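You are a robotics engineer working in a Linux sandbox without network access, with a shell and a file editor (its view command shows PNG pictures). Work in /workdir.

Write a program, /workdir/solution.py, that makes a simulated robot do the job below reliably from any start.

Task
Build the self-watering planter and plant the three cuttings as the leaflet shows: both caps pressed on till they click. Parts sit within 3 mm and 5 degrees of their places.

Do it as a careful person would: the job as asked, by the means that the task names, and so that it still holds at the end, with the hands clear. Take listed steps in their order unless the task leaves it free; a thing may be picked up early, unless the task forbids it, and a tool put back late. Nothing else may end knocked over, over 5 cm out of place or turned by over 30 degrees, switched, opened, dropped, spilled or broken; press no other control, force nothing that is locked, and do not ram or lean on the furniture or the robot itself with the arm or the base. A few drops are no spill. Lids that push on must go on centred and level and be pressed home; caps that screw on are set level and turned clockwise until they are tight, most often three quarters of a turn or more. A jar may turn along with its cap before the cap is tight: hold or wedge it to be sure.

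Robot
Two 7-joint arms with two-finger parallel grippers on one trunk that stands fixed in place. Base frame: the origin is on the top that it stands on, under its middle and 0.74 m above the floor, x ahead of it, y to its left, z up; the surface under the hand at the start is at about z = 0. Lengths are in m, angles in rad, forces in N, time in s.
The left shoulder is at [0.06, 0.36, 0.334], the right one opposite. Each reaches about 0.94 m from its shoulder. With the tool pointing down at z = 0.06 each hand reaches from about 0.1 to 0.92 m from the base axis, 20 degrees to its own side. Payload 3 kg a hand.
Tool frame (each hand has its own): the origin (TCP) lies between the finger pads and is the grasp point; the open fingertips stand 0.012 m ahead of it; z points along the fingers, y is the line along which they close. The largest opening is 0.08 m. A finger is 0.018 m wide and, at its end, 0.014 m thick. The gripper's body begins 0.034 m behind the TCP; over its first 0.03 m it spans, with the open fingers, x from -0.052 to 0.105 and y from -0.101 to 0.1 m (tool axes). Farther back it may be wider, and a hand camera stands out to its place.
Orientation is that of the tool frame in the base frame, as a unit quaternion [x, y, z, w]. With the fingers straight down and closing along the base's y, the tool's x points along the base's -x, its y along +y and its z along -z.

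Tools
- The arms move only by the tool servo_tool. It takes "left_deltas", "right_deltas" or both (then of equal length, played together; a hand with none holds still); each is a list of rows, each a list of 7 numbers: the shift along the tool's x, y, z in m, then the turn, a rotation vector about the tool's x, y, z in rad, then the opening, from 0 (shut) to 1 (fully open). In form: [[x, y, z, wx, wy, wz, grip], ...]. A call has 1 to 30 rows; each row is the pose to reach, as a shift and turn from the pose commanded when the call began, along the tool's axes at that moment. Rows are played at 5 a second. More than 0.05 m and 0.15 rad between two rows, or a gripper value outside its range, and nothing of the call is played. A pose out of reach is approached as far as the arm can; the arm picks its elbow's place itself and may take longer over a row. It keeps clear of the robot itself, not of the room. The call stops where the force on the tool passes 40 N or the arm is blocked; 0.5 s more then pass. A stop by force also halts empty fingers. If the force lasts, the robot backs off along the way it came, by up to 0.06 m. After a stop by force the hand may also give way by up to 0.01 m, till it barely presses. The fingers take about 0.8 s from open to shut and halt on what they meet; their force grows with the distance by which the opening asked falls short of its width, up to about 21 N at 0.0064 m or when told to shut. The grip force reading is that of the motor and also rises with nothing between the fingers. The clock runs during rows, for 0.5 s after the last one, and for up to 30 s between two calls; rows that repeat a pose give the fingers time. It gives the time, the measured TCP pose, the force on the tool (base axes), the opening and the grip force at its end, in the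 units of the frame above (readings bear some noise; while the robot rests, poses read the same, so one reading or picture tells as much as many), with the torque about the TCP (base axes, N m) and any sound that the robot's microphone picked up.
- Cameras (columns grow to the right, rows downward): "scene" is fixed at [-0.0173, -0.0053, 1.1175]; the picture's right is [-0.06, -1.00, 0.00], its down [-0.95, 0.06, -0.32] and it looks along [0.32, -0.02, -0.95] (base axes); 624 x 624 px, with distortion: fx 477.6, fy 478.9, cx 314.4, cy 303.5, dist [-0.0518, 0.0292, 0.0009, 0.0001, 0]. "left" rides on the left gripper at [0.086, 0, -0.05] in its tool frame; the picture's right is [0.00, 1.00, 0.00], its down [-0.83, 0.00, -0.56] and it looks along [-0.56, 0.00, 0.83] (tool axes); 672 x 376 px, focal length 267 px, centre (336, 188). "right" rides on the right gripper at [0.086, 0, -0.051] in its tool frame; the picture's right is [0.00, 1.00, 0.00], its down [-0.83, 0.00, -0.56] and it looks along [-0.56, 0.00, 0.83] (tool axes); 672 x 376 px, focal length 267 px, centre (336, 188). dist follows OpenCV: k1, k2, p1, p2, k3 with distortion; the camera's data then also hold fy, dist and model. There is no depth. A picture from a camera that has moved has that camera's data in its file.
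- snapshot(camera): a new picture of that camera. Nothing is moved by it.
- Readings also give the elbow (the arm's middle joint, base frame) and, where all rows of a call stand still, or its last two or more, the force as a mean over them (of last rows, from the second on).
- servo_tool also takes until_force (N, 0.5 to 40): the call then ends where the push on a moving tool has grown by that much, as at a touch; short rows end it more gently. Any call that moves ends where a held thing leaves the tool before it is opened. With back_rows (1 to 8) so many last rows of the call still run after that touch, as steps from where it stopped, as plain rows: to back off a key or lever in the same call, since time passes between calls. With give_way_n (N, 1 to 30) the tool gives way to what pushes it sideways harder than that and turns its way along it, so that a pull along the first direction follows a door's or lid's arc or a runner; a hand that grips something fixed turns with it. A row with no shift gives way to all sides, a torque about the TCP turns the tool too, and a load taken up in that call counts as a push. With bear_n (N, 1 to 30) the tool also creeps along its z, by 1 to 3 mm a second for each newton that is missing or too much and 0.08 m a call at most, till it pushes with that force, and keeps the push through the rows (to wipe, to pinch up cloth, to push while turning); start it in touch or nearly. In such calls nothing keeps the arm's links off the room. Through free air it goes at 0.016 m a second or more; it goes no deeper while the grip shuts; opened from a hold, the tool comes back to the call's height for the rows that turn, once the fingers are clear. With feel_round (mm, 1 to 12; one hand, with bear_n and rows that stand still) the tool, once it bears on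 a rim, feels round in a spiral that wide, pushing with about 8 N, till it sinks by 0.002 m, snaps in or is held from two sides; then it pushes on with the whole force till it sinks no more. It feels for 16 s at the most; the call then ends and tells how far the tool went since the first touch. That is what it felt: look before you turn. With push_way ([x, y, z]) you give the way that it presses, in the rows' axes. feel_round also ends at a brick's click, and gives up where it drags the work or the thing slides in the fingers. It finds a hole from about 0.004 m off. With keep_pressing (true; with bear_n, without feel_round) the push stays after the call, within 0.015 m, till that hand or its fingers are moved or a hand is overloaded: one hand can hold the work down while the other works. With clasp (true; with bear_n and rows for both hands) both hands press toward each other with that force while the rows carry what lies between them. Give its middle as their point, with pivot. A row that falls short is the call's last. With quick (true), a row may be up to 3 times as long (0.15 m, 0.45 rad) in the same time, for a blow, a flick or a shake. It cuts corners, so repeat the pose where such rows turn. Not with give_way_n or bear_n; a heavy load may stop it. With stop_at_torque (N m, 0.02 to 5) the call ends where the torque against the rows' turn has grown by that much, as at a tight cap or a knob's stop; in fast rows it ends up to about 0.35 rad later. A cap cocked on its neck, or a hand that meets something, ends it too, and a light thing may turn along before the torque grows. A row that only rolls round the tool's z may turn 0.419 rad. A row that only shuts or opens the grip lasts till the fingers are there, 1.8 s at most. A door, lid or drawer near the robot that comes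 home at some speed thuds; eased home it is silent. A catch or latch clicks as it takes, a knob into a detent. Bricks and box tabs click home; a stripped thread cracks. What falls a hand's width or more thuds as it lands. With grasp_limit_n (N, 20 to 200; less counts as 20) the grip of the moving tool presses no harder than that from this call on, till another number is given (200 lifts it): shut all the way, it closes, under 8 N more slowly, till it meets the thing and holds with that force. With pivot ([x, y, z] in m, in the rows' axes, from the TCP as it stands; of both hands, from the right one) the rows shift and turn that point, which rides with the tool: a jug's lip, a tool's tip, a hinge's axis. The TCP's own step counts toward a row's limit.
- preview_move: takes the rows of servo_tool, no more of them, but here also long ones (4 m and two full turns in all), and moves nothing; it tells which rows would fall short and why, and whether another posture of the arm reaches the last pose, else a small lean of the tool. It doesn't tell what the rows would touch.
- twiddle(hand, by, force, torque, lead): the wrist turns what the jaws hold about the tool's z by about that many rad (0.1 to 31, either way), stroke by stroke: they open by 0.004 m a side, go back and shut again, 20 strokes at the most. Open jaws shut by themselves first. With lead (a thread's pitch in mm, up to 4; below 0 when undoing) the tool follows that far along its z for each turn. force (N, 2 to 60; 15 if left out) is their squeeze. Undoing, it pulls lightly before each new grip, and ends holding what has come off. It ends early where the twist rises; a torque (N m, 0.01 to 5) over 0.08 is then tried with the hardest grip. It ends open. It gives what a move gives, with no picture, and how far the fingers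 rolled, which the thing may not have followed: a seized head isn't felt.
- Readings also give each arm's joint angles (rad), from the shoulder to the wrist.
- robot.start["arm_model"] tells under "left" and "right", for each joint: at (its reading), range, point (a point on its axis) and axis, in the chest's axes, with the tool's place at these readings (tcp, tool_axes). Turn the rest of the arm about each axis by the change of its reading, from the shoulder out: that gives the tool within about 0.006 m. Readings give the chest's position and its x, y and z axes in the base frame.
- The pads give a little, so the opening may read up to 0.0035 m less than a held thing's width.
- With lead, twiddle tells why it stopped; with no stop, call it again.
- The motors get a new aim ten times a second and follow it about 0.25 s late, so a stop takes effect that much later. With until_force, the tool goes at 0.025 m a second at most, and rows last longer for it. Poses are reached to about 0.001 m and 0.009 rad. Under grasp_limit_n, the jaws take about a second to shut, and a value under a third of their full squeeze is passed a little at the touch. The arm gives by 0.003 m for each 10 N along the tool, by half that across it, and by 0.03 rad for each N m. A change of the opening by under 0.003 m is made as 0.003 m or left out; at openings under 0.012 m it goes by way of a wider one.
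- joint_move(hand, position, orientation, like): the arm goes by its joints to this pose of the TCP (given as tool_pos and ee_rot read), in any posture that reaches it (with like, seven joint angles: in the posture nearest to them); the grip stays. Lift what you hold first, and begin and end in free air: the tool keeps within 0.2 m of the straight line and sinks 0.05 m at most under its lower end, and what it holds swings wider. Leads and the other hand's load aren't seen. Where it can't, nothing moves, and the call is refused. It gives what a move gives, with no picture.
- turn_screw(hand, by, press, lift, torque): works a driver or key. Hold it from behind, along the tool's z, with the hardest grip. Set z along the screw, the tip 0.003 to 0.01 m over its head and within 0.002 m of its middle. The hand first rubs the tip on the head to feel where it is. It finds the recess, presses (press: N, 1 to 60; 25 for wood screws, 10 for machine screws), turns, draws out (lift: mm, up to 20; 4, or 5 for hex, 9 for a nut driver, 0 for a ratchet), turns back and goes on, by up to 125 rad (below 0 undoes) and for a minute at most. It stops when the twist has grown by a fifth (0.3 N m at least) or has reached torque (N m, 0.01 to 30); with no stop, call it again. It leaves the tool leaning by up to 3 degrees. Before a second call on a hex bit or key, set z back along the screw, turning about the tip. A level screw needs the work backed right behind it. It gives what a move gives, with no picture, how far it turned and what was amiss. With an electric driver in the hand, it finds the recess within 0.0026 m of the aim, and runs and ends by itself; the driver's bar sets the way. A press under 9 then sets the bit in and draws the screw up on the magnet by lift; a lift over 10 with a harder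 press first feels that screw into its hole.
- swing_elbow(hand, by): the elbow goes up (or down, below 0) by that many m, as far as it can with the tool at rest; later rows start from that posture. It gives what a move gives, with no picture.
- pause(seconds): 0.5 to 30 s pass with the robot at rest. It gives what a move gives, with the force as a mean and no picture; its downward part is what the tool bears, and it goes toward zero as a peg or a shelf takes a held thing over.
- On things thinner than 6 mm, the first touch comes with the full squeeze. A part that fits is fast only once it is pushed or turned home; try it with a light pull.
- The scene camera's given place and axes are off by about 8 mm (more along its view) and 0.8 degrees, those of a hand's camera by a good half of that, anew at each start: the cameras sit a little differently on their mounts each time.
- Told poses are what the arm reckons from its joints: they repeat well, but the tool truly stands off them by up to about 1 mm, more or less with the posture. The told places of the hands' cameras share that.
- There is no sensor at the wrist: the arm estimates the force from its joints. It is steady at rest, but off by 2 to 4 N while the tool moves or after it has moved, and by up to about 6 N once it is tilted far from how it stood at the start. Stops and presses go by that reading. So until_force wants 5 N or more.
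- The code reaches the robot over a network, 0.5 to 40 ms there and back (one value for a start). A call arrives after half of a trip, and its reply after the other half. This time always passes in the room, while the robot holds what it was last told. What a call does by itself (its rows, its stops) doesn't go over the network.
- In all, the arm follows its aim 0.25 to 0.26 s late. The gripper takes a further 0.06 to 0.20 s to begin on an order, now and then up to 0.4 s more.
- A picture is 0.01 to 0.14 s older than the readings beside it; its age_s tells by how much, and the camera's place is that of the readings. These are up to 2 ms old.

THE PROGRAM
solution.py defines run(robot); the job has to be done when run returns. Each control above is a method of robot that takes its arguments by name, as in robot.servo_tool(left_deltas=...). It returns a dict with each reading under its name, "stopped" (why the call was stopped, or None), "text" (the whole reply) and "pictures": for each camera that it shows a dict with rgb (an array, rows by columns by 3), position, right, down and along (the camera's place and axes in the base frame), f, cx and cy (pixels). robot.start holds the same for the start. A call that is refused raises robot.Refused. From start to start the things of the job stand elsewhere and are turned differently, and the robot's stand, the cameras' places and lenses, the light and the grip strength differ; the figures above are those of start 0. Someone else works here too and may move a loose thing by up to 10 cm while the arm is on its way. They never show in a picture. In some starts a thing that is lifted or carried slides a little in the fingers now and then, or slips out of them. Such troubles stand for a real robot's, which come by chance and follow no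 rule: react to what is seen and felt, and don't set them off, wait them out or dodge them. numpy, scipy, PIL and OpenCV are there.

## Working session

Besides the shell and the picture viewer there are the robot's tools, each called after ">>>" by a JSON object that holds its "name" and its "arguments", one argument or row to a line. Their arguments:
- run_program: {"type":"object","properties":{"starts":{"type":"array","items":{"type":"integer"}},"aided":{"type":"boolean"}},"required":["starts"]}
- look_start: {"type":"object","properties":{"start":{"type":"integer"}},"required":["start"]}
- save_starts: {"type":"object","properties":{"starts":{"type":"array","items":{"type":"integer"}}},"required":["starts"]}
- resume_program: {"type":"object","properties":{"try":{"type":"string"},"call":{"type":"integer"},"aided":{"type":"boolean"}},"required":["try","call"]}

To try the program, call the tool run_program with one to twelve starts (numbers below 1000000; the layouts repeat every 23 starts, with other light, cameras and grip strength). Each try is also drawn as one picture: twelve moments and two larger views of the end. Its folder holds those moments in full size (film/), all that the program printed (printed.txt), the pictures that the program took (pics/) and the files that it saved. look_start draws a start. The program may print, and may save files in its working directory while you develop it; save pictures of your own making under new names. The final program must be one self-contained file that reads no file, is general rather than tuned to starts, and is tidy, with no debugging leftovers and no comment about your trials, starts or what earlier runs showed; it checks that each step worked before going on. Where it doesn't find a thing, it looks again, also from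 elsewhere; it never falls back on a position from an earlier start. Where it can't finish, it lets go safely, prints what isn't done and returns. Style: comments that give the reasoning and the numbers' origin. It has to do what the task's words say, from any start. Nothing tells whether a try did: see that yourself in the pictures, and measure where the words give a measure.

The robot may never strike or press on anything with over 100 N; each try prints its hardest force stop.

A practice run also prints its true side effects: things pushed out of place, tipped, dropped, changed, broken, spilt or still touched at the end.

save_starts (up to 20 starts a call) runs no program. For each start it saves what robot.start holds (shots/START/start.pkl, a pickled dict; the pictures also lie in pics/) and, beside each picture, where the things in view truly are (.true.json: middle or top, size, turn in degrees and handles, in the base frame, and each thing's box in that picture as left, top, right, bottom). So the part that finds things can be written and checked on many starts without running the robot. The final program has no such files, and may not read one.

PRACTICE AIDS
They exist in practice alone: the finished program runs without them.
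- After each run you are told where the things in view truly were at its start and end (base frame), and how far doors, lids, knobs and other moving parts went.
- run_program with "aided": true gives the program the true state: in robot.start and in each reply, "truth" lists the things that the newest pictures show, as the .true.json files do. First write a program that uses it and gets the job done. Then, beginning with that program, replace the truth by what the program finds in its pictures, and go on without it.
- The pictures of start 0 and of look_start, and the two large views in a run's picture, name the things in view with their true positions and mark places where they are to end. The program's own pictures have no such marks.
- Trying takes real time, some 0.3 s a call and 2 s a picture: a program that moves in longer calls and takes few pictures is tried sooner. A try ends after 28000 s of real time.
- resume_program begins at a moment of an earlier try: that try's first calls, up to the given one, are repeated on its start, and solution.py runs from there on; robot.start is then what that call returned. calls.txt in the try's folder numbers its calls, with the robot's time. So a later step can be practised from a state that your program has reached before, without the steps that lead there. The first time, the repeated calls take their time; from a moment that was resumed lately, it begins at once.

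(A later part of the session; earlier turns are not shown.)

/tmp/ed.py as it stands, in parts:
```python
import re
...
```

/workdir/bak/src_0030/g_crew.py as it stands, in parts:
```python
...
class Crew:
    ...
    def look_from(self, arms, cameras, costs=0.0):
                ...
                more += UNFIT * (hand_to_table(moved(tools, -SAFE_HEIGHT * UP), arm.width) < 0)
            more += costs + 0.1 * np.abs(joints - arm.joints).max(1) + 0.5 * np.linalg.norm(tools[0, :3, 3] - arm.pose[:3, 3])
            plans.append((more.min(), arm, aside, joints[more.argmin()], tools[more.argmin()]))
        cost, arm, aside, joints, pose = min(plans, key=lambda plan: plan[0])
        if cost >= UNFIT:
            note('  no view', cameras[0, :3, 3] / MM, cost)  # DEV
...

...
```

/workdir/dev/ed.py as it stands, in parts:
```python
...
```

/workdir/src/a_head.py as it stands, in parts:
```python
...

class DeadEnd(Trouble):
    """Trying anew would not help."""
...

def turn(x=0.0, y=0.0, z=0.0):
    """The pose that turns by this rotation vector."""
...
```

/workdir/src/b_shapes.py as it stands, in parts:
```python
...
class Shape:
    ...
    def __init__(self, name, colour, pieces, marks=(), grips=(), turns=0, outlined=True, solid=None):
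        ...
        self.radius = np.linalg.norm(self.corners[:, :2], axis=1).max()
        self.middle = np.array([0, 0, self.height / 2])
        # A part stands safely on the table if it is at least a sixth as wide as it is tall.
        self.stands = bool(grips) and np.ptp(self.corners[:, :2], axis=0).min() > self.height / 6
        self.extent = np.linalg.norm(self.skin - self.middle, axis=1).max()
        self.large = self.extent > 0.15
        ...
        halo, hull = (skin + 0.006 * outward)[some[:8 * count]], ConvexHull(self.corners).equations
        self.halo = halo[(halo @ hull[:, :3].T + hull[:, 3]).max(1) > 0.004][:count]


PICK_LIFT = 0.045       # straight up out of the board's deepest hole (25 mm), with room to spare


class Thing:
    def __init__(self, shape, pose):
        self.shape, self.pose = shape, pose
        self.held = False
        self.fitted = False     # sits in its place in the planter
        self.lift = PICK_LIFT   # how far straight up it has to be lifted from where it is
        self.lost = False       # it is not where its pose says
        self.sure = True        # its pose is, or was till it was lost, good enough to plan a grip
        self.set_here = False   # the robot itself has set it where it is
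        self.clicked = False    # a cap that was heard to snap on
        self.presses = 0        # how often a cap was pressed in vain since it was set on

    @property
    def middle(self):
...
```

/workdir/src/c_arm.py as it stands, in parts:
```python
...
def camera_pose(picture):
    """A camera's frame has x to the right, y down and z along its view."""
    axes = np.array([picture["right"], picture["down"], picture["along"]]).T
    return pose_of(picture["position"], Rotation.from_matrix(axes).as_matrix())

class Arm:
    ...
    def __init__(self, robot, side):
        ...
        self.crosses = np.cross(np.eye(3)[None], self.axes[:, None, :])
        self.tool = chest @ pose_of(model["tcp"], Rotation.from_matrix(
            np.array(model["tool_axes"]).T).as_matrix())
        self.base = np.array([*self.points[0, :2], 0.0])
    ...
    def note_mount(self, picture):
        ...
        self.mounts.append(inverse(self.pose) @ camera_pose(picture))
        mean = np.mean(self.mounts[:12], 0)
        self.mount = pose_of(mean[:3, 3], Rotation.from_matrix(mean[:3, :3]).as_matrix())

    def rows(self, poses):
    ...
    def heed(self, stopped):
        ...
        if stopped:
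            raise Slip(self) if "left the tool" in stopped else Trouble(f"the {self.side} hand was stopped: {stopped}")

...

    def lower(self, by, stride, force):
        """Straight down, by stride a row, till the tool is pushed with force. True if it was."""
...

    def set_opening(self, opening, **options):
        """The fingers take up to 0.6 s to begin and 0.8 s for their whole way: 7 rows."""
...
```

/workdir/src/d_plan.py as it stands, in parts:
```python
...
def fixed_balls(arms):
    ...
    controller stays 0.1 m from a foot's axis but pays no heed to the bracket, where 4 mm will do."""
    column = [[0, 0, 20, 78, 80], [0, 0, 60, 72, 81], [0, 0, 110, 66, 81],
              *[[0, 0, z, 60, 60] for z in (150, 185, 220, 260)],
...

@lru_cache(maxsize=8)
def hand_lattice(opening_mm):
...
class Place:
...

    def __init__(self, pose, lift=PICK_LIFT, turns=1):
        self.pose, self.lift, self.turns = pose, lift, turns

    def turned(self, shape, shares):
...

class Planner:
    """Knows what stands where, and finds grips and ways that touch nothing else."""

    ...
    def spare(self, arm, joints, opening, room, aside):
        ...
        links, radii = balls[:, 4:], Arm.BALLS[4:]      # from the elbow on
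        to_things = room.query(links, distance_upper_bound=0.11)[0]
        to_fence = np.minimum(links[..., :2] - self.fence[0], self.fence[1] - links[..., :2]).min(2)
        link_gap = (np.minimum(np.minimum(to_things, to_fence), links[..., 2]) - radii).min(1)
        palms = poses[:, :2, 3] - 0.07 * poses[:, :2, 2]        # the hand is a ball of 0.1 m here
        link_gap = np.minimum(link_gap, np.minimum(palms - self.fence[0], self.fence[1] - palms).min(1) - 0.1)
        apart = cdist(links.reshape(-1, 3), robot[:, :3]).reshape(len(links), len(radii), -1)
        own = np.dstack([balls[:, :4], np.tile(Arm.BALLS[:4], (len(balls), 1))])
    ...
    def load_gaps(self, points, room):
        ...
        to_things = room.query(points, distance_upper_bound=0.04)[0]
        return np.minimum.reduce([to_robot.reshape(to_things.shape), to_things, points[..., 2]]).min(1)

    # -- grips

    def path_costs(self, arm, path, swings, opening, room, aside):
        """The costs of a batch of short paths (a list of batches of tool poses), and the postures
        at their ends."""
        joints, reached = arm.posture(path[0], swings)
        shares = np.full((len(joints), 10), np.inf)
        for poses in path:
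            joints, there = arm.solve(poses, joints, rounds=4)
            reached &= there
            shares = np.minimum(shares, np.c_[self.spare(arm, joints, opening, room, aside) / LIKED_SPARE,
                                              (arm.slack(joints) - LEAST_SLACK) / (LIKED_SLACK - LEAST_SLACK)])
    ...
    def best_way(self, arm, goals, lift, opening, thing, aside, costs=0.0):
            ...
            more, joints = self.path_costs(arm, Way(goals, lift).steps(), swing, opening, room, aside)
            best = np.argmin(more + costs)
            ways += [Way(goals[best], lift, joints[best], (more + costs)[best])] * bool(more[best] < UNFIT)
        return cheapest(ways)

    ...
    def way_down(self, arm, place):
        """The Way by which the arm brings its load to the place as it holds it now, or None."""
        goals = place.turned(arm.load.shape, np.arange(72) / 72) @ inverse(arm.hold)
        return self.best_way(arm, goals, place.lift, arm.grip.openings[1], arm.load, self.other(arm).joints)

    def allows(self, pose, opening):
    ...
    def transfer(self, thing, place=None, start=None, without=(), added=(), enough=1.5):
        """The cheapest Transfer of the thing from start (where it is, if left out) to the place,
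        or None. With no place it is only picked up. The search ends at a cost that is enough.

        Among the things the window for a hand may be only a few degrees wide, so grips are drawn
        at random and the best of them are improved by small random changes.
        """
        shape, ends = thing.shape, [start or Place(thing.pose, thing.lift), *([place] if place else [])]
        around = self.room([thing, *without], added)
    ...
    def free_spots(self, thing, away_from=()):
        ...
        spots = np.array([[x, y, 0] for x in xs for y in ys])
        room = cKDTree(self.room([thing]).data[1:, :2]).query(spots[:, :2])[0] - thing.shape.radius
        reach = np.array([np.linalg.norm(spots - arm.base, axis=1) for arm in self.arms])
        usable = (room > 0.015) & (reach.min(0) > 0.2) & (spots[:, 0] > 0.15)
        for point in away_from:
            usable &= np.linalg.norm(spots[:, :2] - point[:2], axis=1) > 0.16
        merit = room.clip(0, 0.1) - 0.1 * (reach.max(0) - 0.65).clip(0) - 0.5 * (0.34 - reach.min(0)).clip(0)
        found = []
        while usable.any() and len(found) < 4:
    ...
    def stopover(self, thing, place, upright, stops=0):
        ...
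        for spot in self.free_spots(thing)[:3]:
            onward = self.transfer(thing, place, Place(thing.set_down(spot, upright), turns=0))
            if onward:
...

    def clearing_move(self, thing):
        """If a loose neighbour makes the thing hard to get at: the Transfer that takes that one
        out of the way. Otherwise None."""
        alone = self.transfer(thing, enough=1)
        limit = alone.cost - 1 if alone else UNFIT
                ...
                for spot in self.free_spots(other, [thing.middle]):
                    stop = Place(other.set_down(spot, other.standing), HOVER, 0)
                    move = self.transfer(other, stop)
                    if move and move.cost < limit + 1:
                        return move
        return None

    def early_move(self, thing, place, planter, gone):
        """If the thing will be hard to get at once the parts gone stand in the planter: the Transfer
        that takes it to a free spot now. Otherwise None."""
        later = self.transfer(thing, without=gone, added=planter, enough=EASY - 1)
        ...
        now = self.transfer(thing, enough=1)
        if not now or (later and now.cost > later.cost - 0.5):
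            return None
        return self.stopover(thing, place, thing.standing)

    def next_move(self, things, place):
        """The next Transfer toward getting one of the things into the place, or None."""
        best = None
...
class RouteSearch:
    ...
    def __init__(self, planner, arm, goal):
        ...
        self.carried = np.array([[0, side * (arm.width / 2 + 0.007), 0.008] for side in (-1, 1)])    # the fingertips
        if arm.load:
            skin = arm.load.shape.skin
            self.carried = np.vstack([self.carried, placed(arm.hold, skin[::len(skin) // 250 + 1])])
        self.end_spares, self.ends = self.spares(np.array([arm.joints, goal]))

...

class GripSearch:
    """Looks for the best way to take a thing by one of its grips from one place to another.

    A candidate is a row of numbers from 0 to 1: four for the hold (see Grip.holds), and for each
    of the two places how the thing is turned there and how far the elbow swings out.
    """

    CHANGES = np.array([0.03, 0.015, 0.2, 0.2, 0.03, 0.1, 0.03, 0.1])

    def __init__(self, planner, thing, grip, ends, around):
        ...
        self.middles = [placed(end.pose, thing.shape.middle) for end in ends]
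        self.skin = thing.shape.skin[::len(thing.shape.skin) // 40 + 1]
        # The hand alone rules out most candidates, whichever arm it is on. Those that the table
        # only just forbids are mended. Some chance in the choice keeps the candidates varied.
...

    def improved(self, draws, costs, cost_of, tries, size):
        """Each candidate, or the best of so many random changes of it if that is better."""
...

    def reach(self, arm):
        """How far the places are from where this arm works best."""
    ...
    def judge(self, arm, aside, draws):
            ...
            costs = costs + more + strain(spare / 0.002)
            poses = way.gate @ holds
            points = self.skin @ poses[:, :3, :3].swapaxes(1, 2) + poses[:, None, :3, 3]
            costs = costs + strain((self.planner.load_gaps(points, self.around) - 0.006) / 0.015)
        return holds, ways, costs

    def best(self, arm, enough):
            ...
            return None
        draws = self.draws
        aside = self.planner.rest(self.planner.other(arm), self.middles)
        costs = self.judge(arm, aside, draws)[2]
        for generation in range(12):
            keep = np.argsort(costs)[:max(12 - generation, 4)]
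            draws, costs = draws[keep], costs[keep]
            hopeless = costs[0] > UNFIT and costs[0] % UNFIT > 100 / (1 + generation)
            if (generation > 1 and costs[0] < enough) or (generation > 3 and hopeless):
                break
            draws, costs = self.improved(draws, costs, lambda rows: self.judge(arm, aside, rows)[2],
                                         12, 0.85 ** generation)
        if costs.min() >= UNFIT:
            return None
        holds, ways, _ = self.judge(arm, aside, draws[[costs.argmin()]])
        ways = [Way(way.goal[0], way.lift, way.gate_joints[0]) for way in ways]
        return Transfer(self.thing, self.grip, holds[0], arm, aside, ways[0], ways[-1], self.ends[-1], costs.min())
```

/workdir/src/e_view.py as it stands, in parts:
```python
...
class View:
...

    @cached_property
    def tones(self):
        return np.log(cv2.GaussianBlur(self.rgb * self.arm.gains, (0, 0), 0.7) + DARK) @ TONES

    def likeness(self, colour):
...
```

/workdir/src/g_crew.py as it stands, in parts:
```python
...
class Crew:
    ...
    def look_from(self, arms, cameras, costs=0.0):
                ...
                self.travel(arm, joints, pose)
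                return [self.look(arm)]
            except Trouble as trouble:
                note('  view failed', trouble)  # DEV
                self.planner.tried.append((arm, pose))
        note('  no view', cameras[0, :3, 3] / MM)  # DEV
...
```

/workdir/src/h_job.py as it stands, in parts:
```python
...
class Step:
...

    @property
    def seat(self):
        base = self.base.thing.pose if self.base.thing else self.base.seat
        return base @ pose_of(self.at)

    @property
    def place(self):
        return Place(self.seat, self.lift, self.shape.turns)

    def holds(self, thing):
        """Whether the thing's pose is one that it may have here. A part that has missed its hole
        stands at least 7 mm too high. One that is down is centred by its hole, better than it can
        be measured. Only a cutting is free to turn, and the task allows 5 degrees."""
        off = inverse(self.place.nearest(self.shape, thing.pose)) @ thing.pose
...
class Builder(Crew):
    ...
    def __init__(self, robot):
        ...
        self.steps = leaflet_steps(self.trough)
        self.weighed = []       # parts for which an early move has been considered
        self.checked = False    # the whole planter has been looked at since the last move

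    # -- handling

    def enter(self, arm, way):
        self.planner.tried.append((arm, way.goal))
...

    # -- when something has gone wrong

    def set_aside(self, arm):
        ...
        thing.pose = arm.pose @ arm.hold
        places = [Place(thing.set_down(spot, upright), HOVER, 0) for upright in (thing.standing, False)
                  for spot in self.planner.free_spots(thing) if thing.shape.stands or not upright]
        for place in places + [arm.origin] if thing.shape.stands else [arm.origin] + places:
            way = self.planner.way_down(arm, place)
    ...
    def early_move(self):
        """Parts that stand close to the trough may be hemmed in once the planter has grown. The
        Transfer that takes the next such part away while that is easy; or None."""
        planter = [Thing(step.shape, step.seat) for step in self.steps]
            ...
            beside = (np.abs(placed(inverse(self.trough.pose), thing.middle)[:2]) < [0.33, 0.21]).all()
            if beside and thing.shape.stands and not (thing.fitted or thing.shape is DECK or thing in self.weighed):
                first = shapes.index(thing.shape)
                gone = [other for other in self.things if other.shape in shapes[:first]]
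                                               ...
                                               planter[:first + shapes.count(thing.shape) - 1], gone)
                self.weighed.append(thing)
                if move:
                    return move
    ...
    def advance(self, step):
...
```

```bash
cd /workdir && cat > /tmp/e2.py <<'EOF'
from ed import sub
B='/workdir/src/b_shapes.py';C='/workdir/src/c_arm.py';D='/workdir/src/d_plan.py';G='/workdir/src/g_crew.py';H='/workdir/src/h_job.py'
# --- poses stay true rotations
sub(B,'''    @property
    def middle(self):
        return placed(self.pose, self.shape.middle)
''','''    @property
    def pose(self):
        return self._pose

    @pose.setter
    def pose(self, pose):
        """Each measurement builds on the last, so rounding errors would grow if left in."""
        self._pose = trued(pose)

    @property
    def middle(self):
        return placed(self.pose, self.shape.middle)
''')
sub('/workdir/src/a_head.py','''def turn(x=0.0''','''def trued(pose):
    """The pose with its axes made exactly square."""
    return pose_of(pose[:3, 3], Rotation.from_matrix(pose[:3, :3]).as_matrix())


def turn(x=0.0''')
sub(C,'''        mean = np.mean(self.mounts[:12], 0)
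        self.mount = pose_of(mean[:3, 3], Rotation.from_matrix(mean[:3, :3]).as_matrix())
''','''        self.mount = trued(np.mean(self.mounts[:12], 0))
''')
sub(C,'''chest @ pose_of(model["tcp"], Rotation.from_matrix(
            np.array(model["tool_axes"]).T).as_matrix())''','''trued(chest @ pose_of(model["tcp"], np.array(model["tool_axes"]).T))''')
sub(C,'''    axes = np.array([picture["right"], picture["down"], picture["along"]]).T
    return pose_of(picture["position"], Rotation.from_matrix(axes).as_matrix())''','''    return trued(pose_of(picture["position"], np.array([picture["right"], picture["down"], picture["along"]]).T))''')
# --- glide, back off
s=open(C).read();a=s.index('    def lower(self');b=s.index('    def set_opening')
s=s[:a]+'''    def push(self, shift, stride, force):
        """By this shift, stride a row, till the tool is pushed back with force. True if it was."""
        count = int(np.ceil(np.linalg.norm(shift) / stride))
        poses = [moved(self.aim, shift * k / count) for k in range(1, count + 1)]
        for first in range(0, count, ROWS_PER_CALL):
            stopped = self.play(poses[first:first + ROWS_PER_CALL], until_force=force)
            if stopped:
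                self.heed(stopped == "out of reach" and stopped)
                return True
        return False

    def lower(self, by, stride, force):
        return self.push(-by * UP, stride, force)

    def swing(self, like):
        """To this posture in a straight line of the joints, so that the elbow goes the planned way
        too. Where such a move is refused, rows take the tool along the same way."""
        poses = self.forward(np.linspace(self.joints, like, 12))[0]
        try:
            self.read(self.robot.joint_move(
                hand=self.side, position=poses[-1, :3, 3].tolist(), like=like.tolist(),
                orientation=Rotation.from_matrix(poses[-1, :3, :3]).as_quat().tolist()))
        except self.robot.Refused:
            self.move(*poses[1:], pace=0.7)
        else:
            self.aim = self.pose
            if np.abs(self.joints - like).max() > 0.08: note('  posture', self.side, (self.joints - like) / DEG, like)  # DEV
            self.heed(self.reply["stopped"])

    def follow(self, postures):
        """Through the postures. If something is in the way, the arm goes back the way it came."""
        for start, end in zip([self.joints, *postures], postures):
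            swings = np.linspace(start, end, int(np.abs(end - start).max() / LONGEST_SWING) + 2)
            for before, like in zip(swings, swings[1:]):
                try:
                    self.swing(like)
                except Blocked:
                    self.swing(before)
                    raise

'''+s[b:]
open(C,'w').write(s)
sub(C,'''raise Slip(self) if "left the tool" in stopped else Trouble(f"the {self.side} hand was stopped: {stopped}")''',
'''raise Slip(self) if "left the tool" in stopped else Blocked(f"the {self.side} hand was stopped: {stopped}")''')
sub('/workdir/src/a_head.py','''class DeadEnd(Trouble):''','''class Blocked(Trouble):
    """An arm has met something, or cannot go on."""


class DeadEnd(Trouble):''')
# --- planner
sub(D,'[0, 0, 60, 72, 81], [0, 0, 110, 66, 81]','[0, 0, 60, 72, 84], [0, 0, 110, 66, 84]')
sub(D,'''    def __init__(self, pose, lift=PICK_LIFT, turns=1):
        self.pose, self.lift, self.turns = pose, lift, turns
''','''    def __init__(self, pose, lift=PICK_LIFT, turns=1, spot=False):
        self.pose, self.lift, self.turns = pose, lift, turns
        self.spot = spot        # a free spot of the table, where it may not have room every way round
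''')
sub(D,'''        to_things = room.query(links, distance_upper_bound=0.11)[0]
        to_fence = np.minimum(links[..., :2] - self.fence[0], self.fence[1] - links[..., :2]).min(2)
        link_gap = (np.minimum(np.minimum(to_things, to_fence), links[..., 2]) - radii).min(1)
        palms = poses[:, :2, 3] - 0.07 * poses[:, :2, 2]        # the hand is a ball of 0.1 m here
        link_gap = np.minimum(link_gap, np.minimum(palms - self.fence[0], self.fence[1] - palms).min(1) - 0.1)
''','''        to_things = room.query(links, distance_upper_bound=0.11)[0]
        link_gap = (np.minimum.reduce([to_things, inside(self.fence, links), links[..., 2]]) - radii).min(1)
        palms = poses[:, :3, 3] - 0.07 * poses[:, :3, 2]        # the hand is a ball of 0.1 m here
        link_gap = np.minimum(link_gap, inside(self.fence, palms) - 0.1)
''')
sub(D,'''@lru_cache(maxsize=8)''','''def inside(area, points):
    """How far the points lie within an area (least and greatest x and y)."""
    return np.minimum(points[..., :2] - area[0], area[1] - points[..., :2]).min(-1)


@lru_cache(maxsize=8)''')
sub(D,'''        return np.minimum.reduce([to_robot.reshape(to_things.shape), to_things, points[..., 2]]).min(1)
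''','''        return np.minimum.reduce([to_robot.reshape(to_things.shape), to_things,
                                  inside(self.fence, points), points[..., 2]]).min(1)

    def load_costs(self, shape, poses, room, on_table=False):
        """What it costs to have a thing of this shape at each of the poses, clear of all else. On
        the table, it is judged just over it and has to be within its edges."""
        skin = shape.sparse_skin(200 if shape.large else 40)
        points = skin @ poses[:, :3, :3].swapaxes(1, 2) + poses[:, None, :3, 3]
        gaps = self.load_gaps(points + on_table * HOVER * UP, room)
        if on_table:
            gaps = np.minimum(2 * gaps - 0.006, inside(self.table, points).min(1) / 2)
        return strain((gaps - 0.006) / 0.015)
''')
sub(B,'''        self.halo = halo[(halo @ hull[:, :3].T + hull[:, 3]).max(1) > 0.004][:count]
''','''        self.halo = halo[(halo @ hull[:, :3].T + hull[:, 3]).max(1) > 0.004][:count]

    def sparse_skin(self, count):
        """So many points of its skin, each as far as may be from those before."""
        return self.spread_skin[:count]

    @cached_property
    def spread_skin(self):
        chosen, apart = [], np.linalg.norm(self.skin - self.middle, axis=1)
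        for _ in range(250):
            chosen.append(self.skin[apart.argmax()])
            apart = np.minimum(apart, np.linalg.norm(self.skin - chosen[-1], axis=1))
        return np.array(chosen)
''')
sub(B,'''    def sparse_skin(self, count):
        """So many points of its skin, each as far as may be from those before."""
        return self.spread_skin[:count]

    @cached_property
    def spread_skin(self):
''','''    @cached_property
    def sparse_skin(self):
        """Points of its skin, each as far as may be from those before: the first few will do for it."""
''')
sub(D,'shape.sparse_skin(200 if shape.large else 40)','shape.sparse_skin[:200 if shape.large else 40]')
sub(D,'''        if arm.load:
            skin = arm.load.shape.skin
            self.carried = np.vstack([self.carried, placed(arm.hold, skin[::len(skin) // 250 + 1])])
''','''        if arm.load:
            self.carried = np.vstack([self.carried, placed(arm.hold, arm.load.shape.sparse_skin)])
''')
sub(D,'''        self.skin = thing.shape.skin[::len(thing.shape.skin) // 40 + 1]
''','')
sub(D,'''            poses = way.gate @ holds
            points = self.skin @ poses[:, :3, :3].swapaxes(1, 2) + poses[:, None, :3, 3]
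            costs = costs + strain((self.planner.load_gaps(points, self.around) - 0.006) / 0.015)
''','''            costs += self.planner.load_costs(self.thing.shape, way.gate @ holds, self.around)
            if self.ends[k].spot:
                costs += self.planner.load_costs(self.thing.shape, way.goal @ holds, self.around, True)
''')
sub(D,'''        goals = place.turned(arm.load.shape, np.arange(72) / 72) @ inverse(arm.hold)
        return self.best_way(arm, goals, place.lift, arm.grip.openings[1], arm.load, self.other(arm).joints)
''','''        poses = place.turned(arm.load.shape, np.arange(72) / 72)
        costs = self.load_costs(arm.load.shape, poses, self.room(), True) if place.spot else 0.0
        return self.best_way(arm, poses @ inverse(arm.hold), place.lift, arm.grip.openings[1], arm.load,
                             self.other(arm).joints, costs)
''')
sub(D,'''            best = np.argmin(more + costs)
            ways += [Way(goals[best], lift, joints[best], (more + costs)[best])] * bool(more[best] < UNFIT)
''','''            more += costs
            best = more.argmin()
            ways += [Way(goals[best], lift, joints[best], more[best])] * bool(more[best] < UNFIT)
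''')
sub(D,'''        room = cKDTree(self.room([thing]).data[1:, :2]).query(spots[:, :2])[0] - thing.shape.radius
        reach = np.array([np.linalg.norm(spots - arm.base, axis=1) for arm in self.arms])
        usable = (room > 0.015) & (reach.min(0) > 0.2) & (spots[:, 0] > 0.15)
''','''        room = np.minimum(cKDTree(self.room([thing]).data[1:, :2]).query(spots[:, :2])[0], inside(self.table, spots))
        reach = np.array([np.linalg.norm(spots - arm.base, axis=1) for arm in self.arms])
        usable = (room > thing.shape.width / 2 + 0.015) & (reach.min(0) > 0.2) & (spots[:, 0] > 0.15)
''')
sub(D,'''        merit = room.clip(0, 0.1) - 0.1 * (reach.max(0) - 0.65).clip(0) - 0.5 * (0.34 - reach.min(0)).clip(0)
''','''        merit = ((room - thing.shape.radius).clip(max=0.1) - 0.1 * (reach.max(0) - 0.65).clip(0)
                 - 0.5 * (0.34 - reach.min(0)).clip(0))
''')
sub(B,'''        self.stands = bool(grips) and np.ptp(self.corners[:, :2], axis=0).min() > self.height / 6
''','''        self.stands = bool(grips) and self.width > self.height / 6
''')
sub(B,'''        self.middle = np.array([0, 0, self.height / 2])
''','''        self.width = np.ptp(self.corners[:, :2], axis=0).min()
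        self.middle = np.array([0, 0, self.height / 2])
''')
sub(D,'Place(thing.set_down(spot, upright), turns=0))','Place(thing.set_down(spot, upright), turns=0, spot=True))')
sub(D,'stop = Place(other.set_down(spot, other.standing), HOVER, 0)','stop = Place(other.set_down(spot, other.standing), HOVER, 0, spot=True)')
sub(H,'''        places = [Place(thing.set_down(spot, upright), HOVER, 0) for upright in (thing.standing, False)
                  for spot in self.planner.free_spots(thing) if thing.shape.stands or not upright]
''','''        attitudes = [True] if thing.shape is DECK else [True] * (thing.standing and thing.shape.stands) + [False]
        places = [Place(thing.set_down(spot, upright), HOVER, 0, spot=True)
                  for upright in attitudes for spot in self.planner.free_spots(thing)]
''')
# --- shove
sub(D,'''class Planner:
''','''class Shove:
    """One hand's plan for pushing a thing along the table by shift. The shut fingertips come down
    behind it on their way."""

    def __init__(self, thing, arm, aside, way, shift):
        self.thing, self.arm, self.aside, self.way, self.shift, self.cost = thing, arm, aside, way, shift, way.cost


class Planner:
''')
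sub(D,'''    def clearing_move(self, thing):
        """If a loose neighbour makes the thing hard to get at: the Transfer that takes that one
        out of the way. Otherwise None."""
''','''    def free_shifts(self, thing, room):
        """Shifts along the table by which the thing touches nothing and gains room, and those gains."""
        shifts = np.vstack([ring(length, [0, 0, 0], 36) for length in (0.04, 0.06, 0.08, 0.1)])
        skin = placed(thing.pose, thing.shape.sparse_skin[:40]) + HOVER * UP
        passed = (skin + np.linspace(0, shifts, 8, axis=1)[:, :, None]).reshape(len(shifts), -1, 3)
        free = self.load_gaps(passed, room) > min(self.load_gaps(skin[None], room)[0], 0.008) - 0.001
        middles = thing.middle + np.vstack([[0, 0, 0], shifts])
        to_feet = cdist(middles, [arm.base for arm in self.arms]).min(1)
        space = np.minimum(room.query(middles)[0], inside(self.table, middles)).clip(max=0.1) + to_feet.clip(max=0.25)
        gains = space[1:] - space[0]
        return shifts[free & (gains > 0.02)], gains[free & (gains > 0.02)]

    def shove(self, thing, alone):
        """If a low thing is very hard to pick up (by the Transfer alone, or not at all): the Shove
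        that gives it more room. Otherwise None. Shut fingers may lean any way, so they get where a
        grip does not."""
        limit, room, count = alone.cost - 6 if alone else UNFIT, self.room([thing]), 12000
        shifts, gains = self.free_shifts(thing, room)
        if limit < 2 or thing.middle[2] > 0.025 or not len(shifts):
            return None
        chosen = self.random.integers(len(shifts), size=count)
        shifts, ahead = shifts[chosen], unit(shifts[chosen])
        # A flat side of the fingertips faces the thing, 4 mm behind it and at its lower half.
        askew, pitches, rolls = self.random.normal(size=(3, count)) * [[0.2], [0.5], [0.4]]
        yaws = np.arctan2(ahead[:, 1], ahead[:, 0]) + self.random.integers(4, size=count) * np.pi / 2 + askew
        goals = turns_about(2, yaws) @ turns_about(1, pitches + np.pi) @ turns_about(0, rolls)
        tips = np.array([[x, y, 0] for x in (-0.009, 0.009) for y in (-0.014, 0.014)]) @ goals[:, :3, :3].swapaxes(1, 2)
        skin = placed(thing.pose, thing.shape.skin)
        behind = ((thing.middle - skin) @ ahead.T).max(0) + np.sum(tips * ahead[:, None], 2).max(1) + 0.004
        heights = self.random.uniform(0.003, max(thing.middle[2], 0.004), count) - tips[..., 2].min(1)
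        goals = moved(goals, thing.middle * [1, 1, 0] - behind[:, None] * ahead + heights[:, None] * UP
                      - FINGERTIP * goals[:, :3, 2])
        costs = 15 * (gains.max() - gains[chosen]) + 5 * askew ** 2 + 0.5 * (pitches ** 2 + rolls ** 2)
        spares = [spare for poses in (goals, moved(goals, shifts)) for spare in (
            hand_to_points(poses, 0, room.data), hand_to_table(poses, 0), hand_to_balls(poses, 0, self.guarded) - SELF_GAP)]
        costs += UNFIT * (hand_to_points(goals, 0, skin) < 0)
        best = np.argsort(costs + strain(np.min(spares, 0) / LIKED_SPARE[0]))[:400]
        goals, shifts, costs, plans = goals[best], shifts[best], costs[best], []
        path = [moved(goals, shifts), moved(goals, shifts / 2), *Way(goals, PICK_LIFT).steps()]
        for arm in self.arms:
            aside = self.rest(self.other(arm), [thing.middle])
            for swing in (0, -0.6, 0.6):
                more, joints = self.path_costs(arm, path, swing, 0, room, aside)
                k = np.argmin(costs + more)
                plans.append(Shove(thing, arm, aside, Way(goals[k], PICK_LIFT, joints[k], costs[k] + more[k]), shifts[k]))
        return cheapest(plan for plan in plans if plan.cost < limit)

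    def clearing_move(self, thing):
        """If the thing is hard to get at: the Transfer that takes a loose neighbour out of the way,
        or else a Shove. Otherwise None."""
''')
sub(D,'''                    if move and move.cost < limit + 1:
                        return move
        return None
''','''                    if move and move.cost < limit + 1:
                        return move
        return self.shove(thing, alone)
''')
sub(D,'''        """If the thing will be hard to get at once the parts gone stand in the planter: the Transfer
        that takes it to a free spot now. Otherwise None."""''','''        """If the thing will be hard to get at once the parts gone stand in the planter: the Transfer
        or Shove that takes it to a freer spot now. Otherwise None."""''')
sub(D,'''        if not now or (later and now.cost > later.cost - 0.5):
            return None
        return self.stopover(thing, place, thing.standing)
''','''        shove = self.shove(thing, now)
        if shove or not now or (later and now.cost > later.cost - 0.5):
            return shove
        return self.stopover(thing, place, thing.standing)
''')
sub(D,'"""The next Transfer toward getting one of the things into the place, or None."""','"""The next Transfer or Shove toward getting one of the things into the place, or None."""')
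sub(H,'''            if beside and thing.shape.stands and not (thing.fitted or thing.shape is DECK or thing in self.weighed):
''','''            if beside and thing.shape.stands and not (thing.fitted or thing.shape is DECK) and thing.early_moves:
''')
sub(H,'''                self.weighed.append(thing)
''','''                thing.early_moves = thing.early_moves - 1 if move else 0
''')
sub(H,'''        self.weighed = []       # parts for which an early move has been considered
''','')
sub(H,'''        Transfer that takes the next such part away while that is easy; or None."""''','''        plan that takes the next such part away while that is easier; or None."""''')
sub(B,'''        self.presses = 0        # how often a cap was pressed in vain since it was set on
''','''        self.presses = 0        # how often a cap was pressed in vain since it was set on
        self.early_moves = 3    # how often it may still be moved before its turn
''')
sub(H,'''        note('PLAN', plan.thing.shape.name''','''        self.checked = False
        if isinstance(plan, Shove):
            note('SHOVE', plan.thing.shape.name, plan.arm.side, plan.thing.middle / MM, plan.shift / MM, plan.cost)  # DEV
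            return self.shove(plan)
        note('PLAN', plan.thing.shape.name''')
sub(H,'''        self.checked = False
        if step.shape is DECK and plan.place is place:''','''        if step.shape is DECK and plan.place is place:''')
sub(H,'''    # -- when something has gone wrong
''','''    def shove(self, plan):
        """Pushes a thing along the table. Afterward it is looked for where it should have got to."""
        arm, thing, way = plan.arm, plan.thing, plan.way
        Dev.tag = 'shove ' + thing.shape.name  # DEV
        self.stand_aside(self.planner.other(arm), plan.aside)
        arm.set_opening(0)
        self.enter(arm, way)
        self.look_before(arm, thing)
        arm.move(way.above, pace=0.5)
        thing.lost = thing.sure = True
        if not arm.lower(way.lift, 0.004, TOUCH + 2):
            arm.push(plan.shift, 0.004, TOUCH + 4)
            thing.pose = moved(thing.pose, arm.pose[:3, 3] - way.goal[:3, 3])
            arm.move(way.goal, pace=0.25)
        self.leave(arm)

    # -- when something has gone wrong
''')
sub(H,'''        self.look_before(arm, thing)
''','''        self.look(arm)
        if any(other.lost for other in self.things):
            raise Trouble("something is not where it was")
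''')
EOF
./py /tmp/e2.py && ./build dev/r_run.py && cat dev/load.py | head && export OMP_NUM_THREADS=1 && cat > /tmp/t3.py <<'EOF'
from why2 import *
np.set_printoptions(suppress=True,precision=2,linewidth=170)
def d2(m):
    if isinstance(m,Shove): 
        g=m.way.goal;return f'SHOVE {m.arm.side} {m.shift/MM} z={g[:3,2]} x={g[:3,0]} {m.cost:.1f}'
    return m and (desc(m),m.place.pose[:3,3],round(yaw_of(m.put.goal@m.hold)/DEG))
P=world(1);tr=P.all(TROUGH)[0];steps=leaflet_steps(tr);c=P.all(FILLER_CAP)[0]
P.things=[t for t in P.things if t.shape is not WICK]
for pos,deck in (((.179,.372),0),((.179,.372),1),((.195,.296),0),((.195,.296),1)):
  if deck: P.all(DECK)[0].pose=steps[3].seat
  else: P.all(DECK)[0].pose=pose_of([.372,.606,0])@turn(z=75*DEG)
  for k in range(2):
    c.pose=pose_of([*pos,0]);print(pos,deck)
    for i in range(4):
        t0=time.time();a=P.transfer(c,enough=1);t1=time.time();m=P.shove(c,a);print('   ',desc(a),d2(m),f'{t1-t0:.1f} {time.time()-t1:.1f}s',flush=True)
        if not m: break
        c.pose=moved(c.pose,m.shift)
P=world(10);tr=P.all(TROUGH)[0];steps=leaflet_steps(tr);st=steps[3];d=P.all(DECK)[0]
P.things=[t for t in P.things if np.linalg.norm(t.middle[:2]-[.181,.271])>.02]
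print(P.free_spots(d))
for k in range(3): t0=time.time();print(d2(P.next_move([d],st.place)),time.time()-t0)
EOF
./py /tmp/t3.py
```

```text
2525 solution.py
import glob,pickle,sys,os,time
for _f in sorted(glob.glob('/workdir/src/*.py')): exec(compile(open(_f).read(),_f,'exec'))
np.set_printoptions(suppress=True,precision=2,linewidth=170)
(0.179, 0.372) 0
    r-26/-26g0=16.4 None 4.4 5.2s
(0.179, 0.372) 0
    r-28/-28g0=15.5 None 3.9 5.1s
(0.179, 0.372) 1
    None None 3.8 6.7s
(0.179, 0.372) 1
    None None 4.1 7.8s
(0.195, 0.296) 0
    r-24/-24g0=4.6 None 3.8 0.1s
(0.195, 0.296) 0
    r-22/-22g0=4.7 None 3.6 0.1s
(0.195, 0.296) 1
    None None 5.1 8.2s
(0.195, 0.296) 1
    None None 4.9 7.7s
[array([0.56, 0.54, 0.  ]), array([0.58, 0.68, 0.  ]), array([ 0.66, -0.2 ,  0.  ]), array([0.44, 0.52, 0.  ])]
('l25/25g0=1.8', array([0.56, 0.54, 0.  ]), -71) 12.124586820602417
('l28/28g0=1.5', array([0.56, 0.54, 0.  ]), -151) 10.912778377532959
('l27/27g0=1.6', array([0.56, 0.54, 0.  ]), -58) 11.236403942108154
```

```bash
cd /workdir && export OMP_NUM_THREADS=1 && cat > /tmp/t4.py <<'EOF'
from why2 import *
P=world(1);tr=P.all(TROUGH)[0];steps=leaflet_steps(tr);c=P.all(FILLER_CAP)[0]
P.things=[t for t in P.things if t.shape is not WICK]
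import builtins
_ch=cheapest
import load
def expl(m):
    room=P.room([m.thing]);q=m.way.gate_joints;sh=[]
    for pose in m.way.steps()[::-1]+[moved(m.way.goal,m.shift/2),moved(m.way.goal,m.shift)]:
        q=m.arm.solve(pose,q)[0][0]
        sh.append(np.r_[P.spare(m.arm,q[None],0,room,m.aside)[0]/MM,(m.arm.slack(q)-LEAST_SLACK)*100])
    sh=np.array(sh);g=m.way.goal
    return f'{m.arm.side} {m.cost:.1f} {m.shift/MM} p={g[:3,3]/MM} z={g[:3,2]} x={g[:3,0]} '+' '.join(f'{n}={sh[:,k].min():.0f}@{sh[:,k].argmin()}' for k,n in enumerate(NM) if sh[:,k].min()<20)
_S=Shove.__init__;ALL=[]
def init(s,*a): _S(s,*a);ALL.append(s)
Shove.__init__=init
if __name__=='__main__':
 for pos,deck in (((.179,.372),0),((.179,.372),1),((.195,.296),1)):
    if deck: P.all(DECK)[0].pose=steps[3].seat
    c.pose=pose_of([*pos,0]);s,g=P.free_shifts(c,P.room([c]));print(pos,deck,len(s),[(*(a[:2]/MM).round().astype(int).tolist(),round(b/MM)) for a,b in zip(s,g)])
    ALL.clear();t0=time.time();P.shove(c,None);print(time.time()-t0)
    for m in sorted(ALL,key=lambda m:m.cost)[:3]: print('  ',expl(m))
EOF
./py /tmp/t4.py
```

```text
(0.179, 0.372) 0 30 [(46, 39, 31), (39, 46, 35), (30, 52, 39), (21, 56, 41), (10, 59, 41), (0, 60, 41), (-10, 59, 38), (-21, 56, 35), (-30, 52, 31), (61, 51, 53), (51, 61, 50), (40, 69, 52), (27, 75, 56), (14, 79, 60), (0, 80, 63), (-14, 79, 63), (-27, 75, 53), (-40, 69, 40), (77, 64, 52), (50, 87, 60), (34, 94, 68), (17, 98, 74), (0, 100, 80), (-17, 98, 77), (-34, 94, 63), (-50, 87, 47), (-34, -94, 33), (-17, -98, 31), (0, -100, 28), (17, -98, 24)]
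5.594376564025879
   right 120.4 [ 0. 60.  0.] p=[185.05 336.95  25.36] z=[-0.5   0.08 -0.86] x=[ 0.86 -0.02 -0.51] hand=-10@6 self=-3@3
   right 120.6 [ 0. 60.  0.] p=[185.05 336.95  25.36] z=[-0.5   0.08 -0.86] x=[ 0.86 -0.02 -0.51] hand=-10@6 self=-3@3
   right 137.7 [ 0. 60.  0.] p=[185.05 336.95  25.36] z=[-0.5   0.08 -0.86] x=[ 0.86 -0.02 -0.51] hand=-10@6 self=-32@4
(0.179, 0.372) 1 31 [(46, 39, 31), (39, 46, 35), (30, 52, 39), (21, 56, 41), (10, 59, 41), (0, 60, 41), (-10, 59, 38), (-21, 56, 35), (-30, 52, 31), (61, 51, 61), (51, 61, 66), (40, 69, 68), (27, 75, 69), (14, 79, 69), (0, 80, 67), (-14, 79, 63), (-27, 75, 53), (-40, 69, 40), (77, 64, 93), (64, 77, 99), (50, 87, 101), (34, 94, 101), (17, 98, 100), (0, 100, 90), (-17, 98, 77), (-34, 94, 63), (-50, 87, 47), (-34, -94, 33), (-17, -98, 31), (0, -100, 28), (17, -98, 24)]
7.301158428192139
   right 118.7 [  -0. -100.    0.] p=[185.54 404.6   24.72] z=[-0.54  0.13 -0.83] x=[ 0.83 -0.03 -0.55] hand=-10@5 link=19@4 self=1@3
   right 129.8 [  -0. -100.    0.] p=[185.54 404.6   24.72] z=[-0.54  0.13 -0.83] x=[ 0.83 -0.03 -0.55] hand=-10@5 self=-11@2
   right 137.2 [  -0. -100.    0.] p=[185.54 404.6   24.72] z=[-0.54  0.13 -0.83] x=[ 0.83 -0.03 -0.55] hand=-10@5 self=-31@6
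(0.195, 0.296) 1 30 [(-26, -31, 21), (-20, -35, 22), (-14, -38, 23), (-7, -39, 22), (0, -40, 21), (-56, -21, 23), (-52, -30, 28), (-46, -39, 32), (-39, -46, 36), (-30, -52, 37), (-21, -56, 37), (-10, -59, 36), (0, -60, 34), (10, -59, 31), (-75, -27, 23), (-69, -40, 36), (-61, -51, 49), (-51, -61, 53), (-40, -69, 54), (-27, -75, 54), (-14, -79, 52), (0, -80, 48), (14, -79, 43), (-87, -50, 37), (-77, -64, 54), (-64, -77, 71), (-50, -87, 74), (-34, -94, 72), (-17, -98, 69), (0, -100, 63)]
8.07802438735962
   right 127.1 [-10.42 -59.09   0.  ] p=[205.33 325.9   27.49] z=[-0.36  0.33 -0.87] x=[ 0.91 -0.05 -0.4 ] hand=-17@3 self=12@2
   right 127.5 [-10.42 -59.09   0.  ] p=[205.33 325.9   27.49] z=[-0.36  0.33 -0.87] x=[ 0.91 -0.05 -0.4 ] hand=-17@3 link=16@4 self=14@3
   left 142.7 [-51.42 -61.28   0.  ] p=[223.36 319.16  26.25] z=[-0.54  0.25 -0.81] x=[ 0.65 -0.49 -0.58] hand=-24@4 link=15@6 j4=-1@6 j7=8@0
```

```bash
cd /workdir && cat > /tmp/e3.py <<'EOF'
from ed import sub
D='/workdir/src/d_plan.py'
s=open(D).read();a=s.index('    def free_shifts(');b=s.index('    def clearing_move(')
s=s[:a]+'''    def shove(self, thing, alone):
        """If a low thing is very hard to pick up (by the Transfer alone, or not at all): the Shove
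        that gives it more room. Otherwise None."""
        limit = alone.cost - 3 if alone else UNFIT
        if limit < 4 or thing.middle[2] > 0.025:
            return None
        search = ShoveSearch(self, thing)
        return cheapest(plan for plan in map(search.best, self.arms) if plan.cost < limit)

'''+s[b:]
a=s.index('    def improved(self');b=s.index('    def reach(self, arm)')
s=s[:a]+s[b:]
s=s.replace('''class GripSearch:
''','''class Search:
    """Among the things the window for a hand may be only a few degrees wide. So candidates, which
    are rows of numbers from 0 to 1, are drawn at random, and the best are improved by small changes."""

    CHANGES = BOUNDED = ()      # how much each number changes, and which do not wrap round

    def improved(self, draws, costs, cost_of, tries, size):
        """Each candidate, or the best of so many random changes of it if that is better."""
        random, shape = self.planner.random, (len(draws), tries, len(self.CHANGES))
        changed = draws[:, None] + size * self.CHANGES * random.normal(size=shape) * (random.uniform(size=shape) < 0.6)
        changed[..., self.BOUNDED] = changed[..., self.BOUNDED].clip(0, 1)
        found = cost_of(changed.reshape(-1, shape[2])).reshape(-1, tries)
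        best = changed[np.arange(len(draws)), found.argmin(1)]
        return np.where((found.min(1) < costs)[:, None], best, draws), np.minimum(costs, found.min(1))

    def bred(self, draws, cost_of, enough, generations=12):
        """The best candidate that comes of these, and its cost."""
        costs = cost_of(draws)
        for generation in range(generations):
            keep = np.argsort(costs)[:max(generations - generation, 4)]
            draws, costs = draws[keep], costs[keep]
            hopeless = costs[0] > UNFIT and costs[0] % UNFIT > 100 / (1 + generation)
            if (generation > 1 and costs[0] < enough) or (generation > 3 and hopeless):
                break
            draws, costs = self.improved(draws, costs, cost_of, 12, 0.85 ** (12 * generation / generations))
        return draws[[costs.argmin()]], costs.min()


class GripSearch(Search):
''')
s=s.replace('''    A candidate is a row of numbers from 0 to 1: four for the hold (see Grip.holds), and for each
    of the two places how the thing is turned there and how far the elbow swings out.
''','''    A candidate has four numbers for the hold (see Grip.holds), and for each of the two places how
    the thing is turned there and how far the elbow swings out.
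''')
s=s.replace('''    CHANGES = np.array([0.03, 0.015, 0.2, 0.2, 0.03, 0.1, 0.03, 0.1])
''','''    CHANGES, BOUNDED = np.array([0.03, 0.015, 0.2, 0.2, 0.03, 0.1, 0.03, 0.1]), [2, 3, 5, 7]
''')
a=s.index('        draws = self.draws\n')
s=s[:a]+'''        aside = self.planner.rest(self.planner.other(arm), self.middles)
        draws, cost = self.bred(self.draws, lambda rows: self.judge(arm, aside, rows)[2], enough)
        if cost >= UNFIT:
            return None
        holds, ways, _ = self.judge(arm, aside, draws)
        ways = [Way(way.goal[0], way.lift, way.gate_joints[0]) for way in ways]
        return Transfer(self.thing, self.grip, holds[0], arm, aside, ways[0], ways[-1], self.ends[-1], cost)


class ShoveSearch(Search):
    """Looks for the best way to push a thing along the table to where it has more room. Shut
    fingers may lean any way, so they get where a grip does not.

    A candidate has the push's heading and length, the tool's yaw, pitch and roll, the height of
    the fingertips, and how far the elbow swings out.
    """

    CHANGES, BOUNDED = np.array([0.02, 0.2, 0.02, 0.04, 0.04, 0.2, 0.1]), [1, 3, 4, 5, 6]
    TIPS = np.array([[x, y, 0] for x in (-9, 9) for y in (-14, 14)]) * MM       # the corners of their end

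    def __init__(self, planner, thing):
        self.planner, self.thing, self.around = planner, thing, planner.room([thing])
        self.skin = placed(thing.pose, thing.shape.sparse_skin[:100])
        draws = planner.random.uniform(size=(3000, 7))
        costs = self.hand_costs(draws)
        for count in (300, 150, 100):
            keep = np.argsort(costs + planner.random.exponential(3, len(costs)))[:count]
            draws, costs = self.improved(draws[keep], costs[keep], self.hand_costs, 6, 1)
        self.draws = draws

    def space(self, middles):
        """A measure of how much room the thing has at these places."""
        to_things = np.minimum(self.around.query(middles)[0], inside(self.planner.table, middles))
        return to_things.clip(max=0.1) + cdist(middles, [arm.base for arm in self.planner.arms]).min(1).clip(max=0.25)

    def goals(self, draws):
        """The tool's poses 4 mm behind the thing, the shifts, and what those cost."""
        heading, yaw = 2 * np.pi * draws[:, [0, 2]].T
        pitch, roll = 2 * draws[:, 3:5].T - 1
        ahead = np.c_[np.cos(heading), np.sin(heading), 0 * heading]
        shifts = ahead * (0.03 + 0.07 * draws[:, 1:2])
        goals = turns_about(2, yaw) @ turns_about(1, pitch + np.pi) @ turns_about(0, roll)
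        tips, middle = self.TIPS @ goals[:, :3, :3].swapaxes(1, 2), self.thing.middle
        behind = ((middle - self.skin) @ ahead.T).max(0) + np.sum(tips * ahead[:, None], 2).max(1) + 0.004
        heights = 0.003 + draws[:, 5] * (2 * middle[2] - 0.008) - tips[..., 2].min(1)
        goals = moved(goals, middle * [1, 1, 0] - behind[:, None] * ahead + heights[:, None] * UP
                      - FINGERTIP * goals[:, :3, 2])
        # The thing itself must touch nothing. Low down, and with a flat side of the fingertips, it is pushed best.
        passed = self.skin[:30] + HOVER * UP + np.linspace(0, shifts, 5, axis=1)[:, :, None]
        gaps = self.planner.load_gaps(passed.reshape(-1, 30, 3), self.around).reshape(-1, 5)
        blocked = gaps.min(1) < gaps[:, 0].clip(max=0.008) - 0.001
        gains = self.space(middle + shifts) - self.space(middle[None])
        return goals, shifts, (UNFIT * (blocked | (gains < 0.02)) + 20 * (0.1 - gains).clip(0)
                               + np.sin(2 * (yaw - heading)) ** 2 + draws[:, 5] ** 2 + 0.3 * (pitch ** 2 + roll ** 2)
                               + strain(hand_to_points(goals, 0, self.skin) / 0.003))

    def hand_costs(self, draws):
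        goals, shifts, costs = self.goals(draws)
        spares = [spare for poses in (goals, moved(goals, shifts)) for spare in (
            hand_to_points(poses, 0, self.around.data), hand_to_table(poses, 0),
            hand_to_balls(poses, 0, self.planner.guarded) - SELF_GAP)]
        return costs + strain(np.min(spares, 0) / LIKED_SPARE[0], unfit=0)

    def judge(self, arm, aside, draws):
        goals, shifts, costs = self.goals(draws)
        path = [*(moved(goals, share * shifts) for share in (1, 0.67, 0.33)), *Way(goals, PICK_LIFT).steps()]
        more, joints = self.planner.path_costs(arm, path, 2.4 * (draws[:, 6] - 0.5), 0, self.around, aside)
        return goals, shifts, joints, costs + more

    def best(self, arm):
        """The cheapest Shove by this arm, fit or not."""
        aside = self.planner.rest(self.planner.other(arm), [self.thing.middle])
        draws, _ = self.bred(self.draws, lambda rows: self.judge(arm, aside, rows)[3], 2, 20)
        goal, shift, joints, cost = (column[0] for column in self.judge(arm, aside, draws))
        return Shove(self.thing, arm, aside, Way(goal, PICK_LIFT, joints, cost), shift)
'''
s=s.replace('''
        Among the things the window for a hand may be only a few degrees wide, so grips are drawn
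        at random and the best of them are improved by small random changes.
        """''','''"""''').replace('''is enough.
"""''','''is enough."""''')
open(D,'w').write(s)
EOF
./py /tmp/e3.py; grep -n -A4 "def transfer" src/d_plan.py; export OMP_NUM_THREADS=1; sed -i 's/;s,g=P.free_shifts.*/;print(pos,deck)/; s/ALL.clear();t0=time.time();P.shove(c,None)/ALL.clear();t0=time.time();P.shove(c,None);P.shove(c,None)/; s/\[:3\]: print/[:4]: print/' /tmp/t4.py; ./py /tmp/t4.py
```

```text
293:    def transfer(self, thing, place=None, start=None, without=(), added=(), enough=1.5):
294-        """The cheapest Transfer of the thing from start (where it is, if left out) to the place,
295-        or None. With no place it is only picked up. The search ends at a cost that is enough."""
296-        shape, ends = thing.shape, [start or Place(thing.pose, thing.lift), *([place] if place else [])]
297-        around = self.room([thing, *without], added)
(0.179, 0.372) 0
11.955912828445435
   right 121.4 [-2.39 53.28  0.  ] p=[185.03 333.45  30.8 ] z=[-0.37  0.29 -0.88] x=[ 0.87 -0.21 -0.44] hand=-1@5 self=-15@6
   right 121.9 [ 1.56 52.45  0.  ] p=[182.18 333.79  31.93] z=[-0.35  0.28 -0.89] x=[ 0.89 -0.2  -0.41] hand=0@6 self=-16@6
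   left 137.9 [-12.31  87.01   0.  ] p=[193.05 340.08  30.25] z=[-0.77 -0.16 -0.62] x=[-0.62 -0.05  0.79] hand=-20@4 link=9@4 self=-1@5 j4=8@2
   left 140.1 [ 6.41 42.77  0.  ] p=[183.26 334.49  30.11] z=[-0.78  0.32 -0.55] x=[-0.54  0.12  0.83] hand=-22@4 link=14@6 self=1@5 j4=13@2
(0.179, 0.372) 1
15.985332012176514
   right 127.8 [-3.7  79.26  0.  ] p=[186.87 336.23  20.31] z=[-0.52  0.12 -0.84] x=[ 0.85  0.1  -0.51] hand=-18@5 self=0@5
   right 130.0 [11.83 56.96  0.  ] p=[179.23 336.9   30.08] z=[-0.59  0.15 -0.79] x=[ 0.77 -0.16 -0.61] hand=-17@4 self=1@2
   left 145.4 [-3.83 41.3   0.  ] p=[191.16 333.35  26.78] z=[-0.74  0.28 -0.61] x=[-0.39  0.56  0.73] hand=-24@3 link=-5@6 self=5@6 j4=9@2
   left 146.1 [-19.35  64.56   0.  ] p=[198.42 336.55  28.56] z=[-0.76  0.1  -0.64] x=[-0.56  0.4   0.73] hand=-24@4 link=-6@5 self=3@5 j4=9@2
(0.195, 0.296) 1
18.445262908935547
   right 121.8 [-16.32 -51.75   0.  ] p=[207.22 324.55  32.81] z=[-0.13  0.42 -0.9 ] x=[ 0.99  0.07 -0.12] hand=-10@4 self=-2@4
   right 126.7 [-12.86 -95.32   0.  ] p=[203.94 324.38  33.27] z=[-0.37  0.41 -0.83] x=[ 0.86 -0.18 -0.47] hand=-16@3 link=17@6 self=17@3
   left 136.3 [-73.51 -61.4    0.  ] p=[224.44 311.23  26.88] z=[-0.19  0.62 -0.76] x=[ 0.71 -0.45 -0.54] hand=-20@4 link=7@4 j4=-2@2
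   left 138.1 [-36.91 -71.85   0.  ] p=[217.35 322.9   30.64] z=[-0.55  0.31 -0.77] x=[-0.71  0.31  0.63] hand=-20@4 link=7@6 self=-0@5 j4=1@2
```

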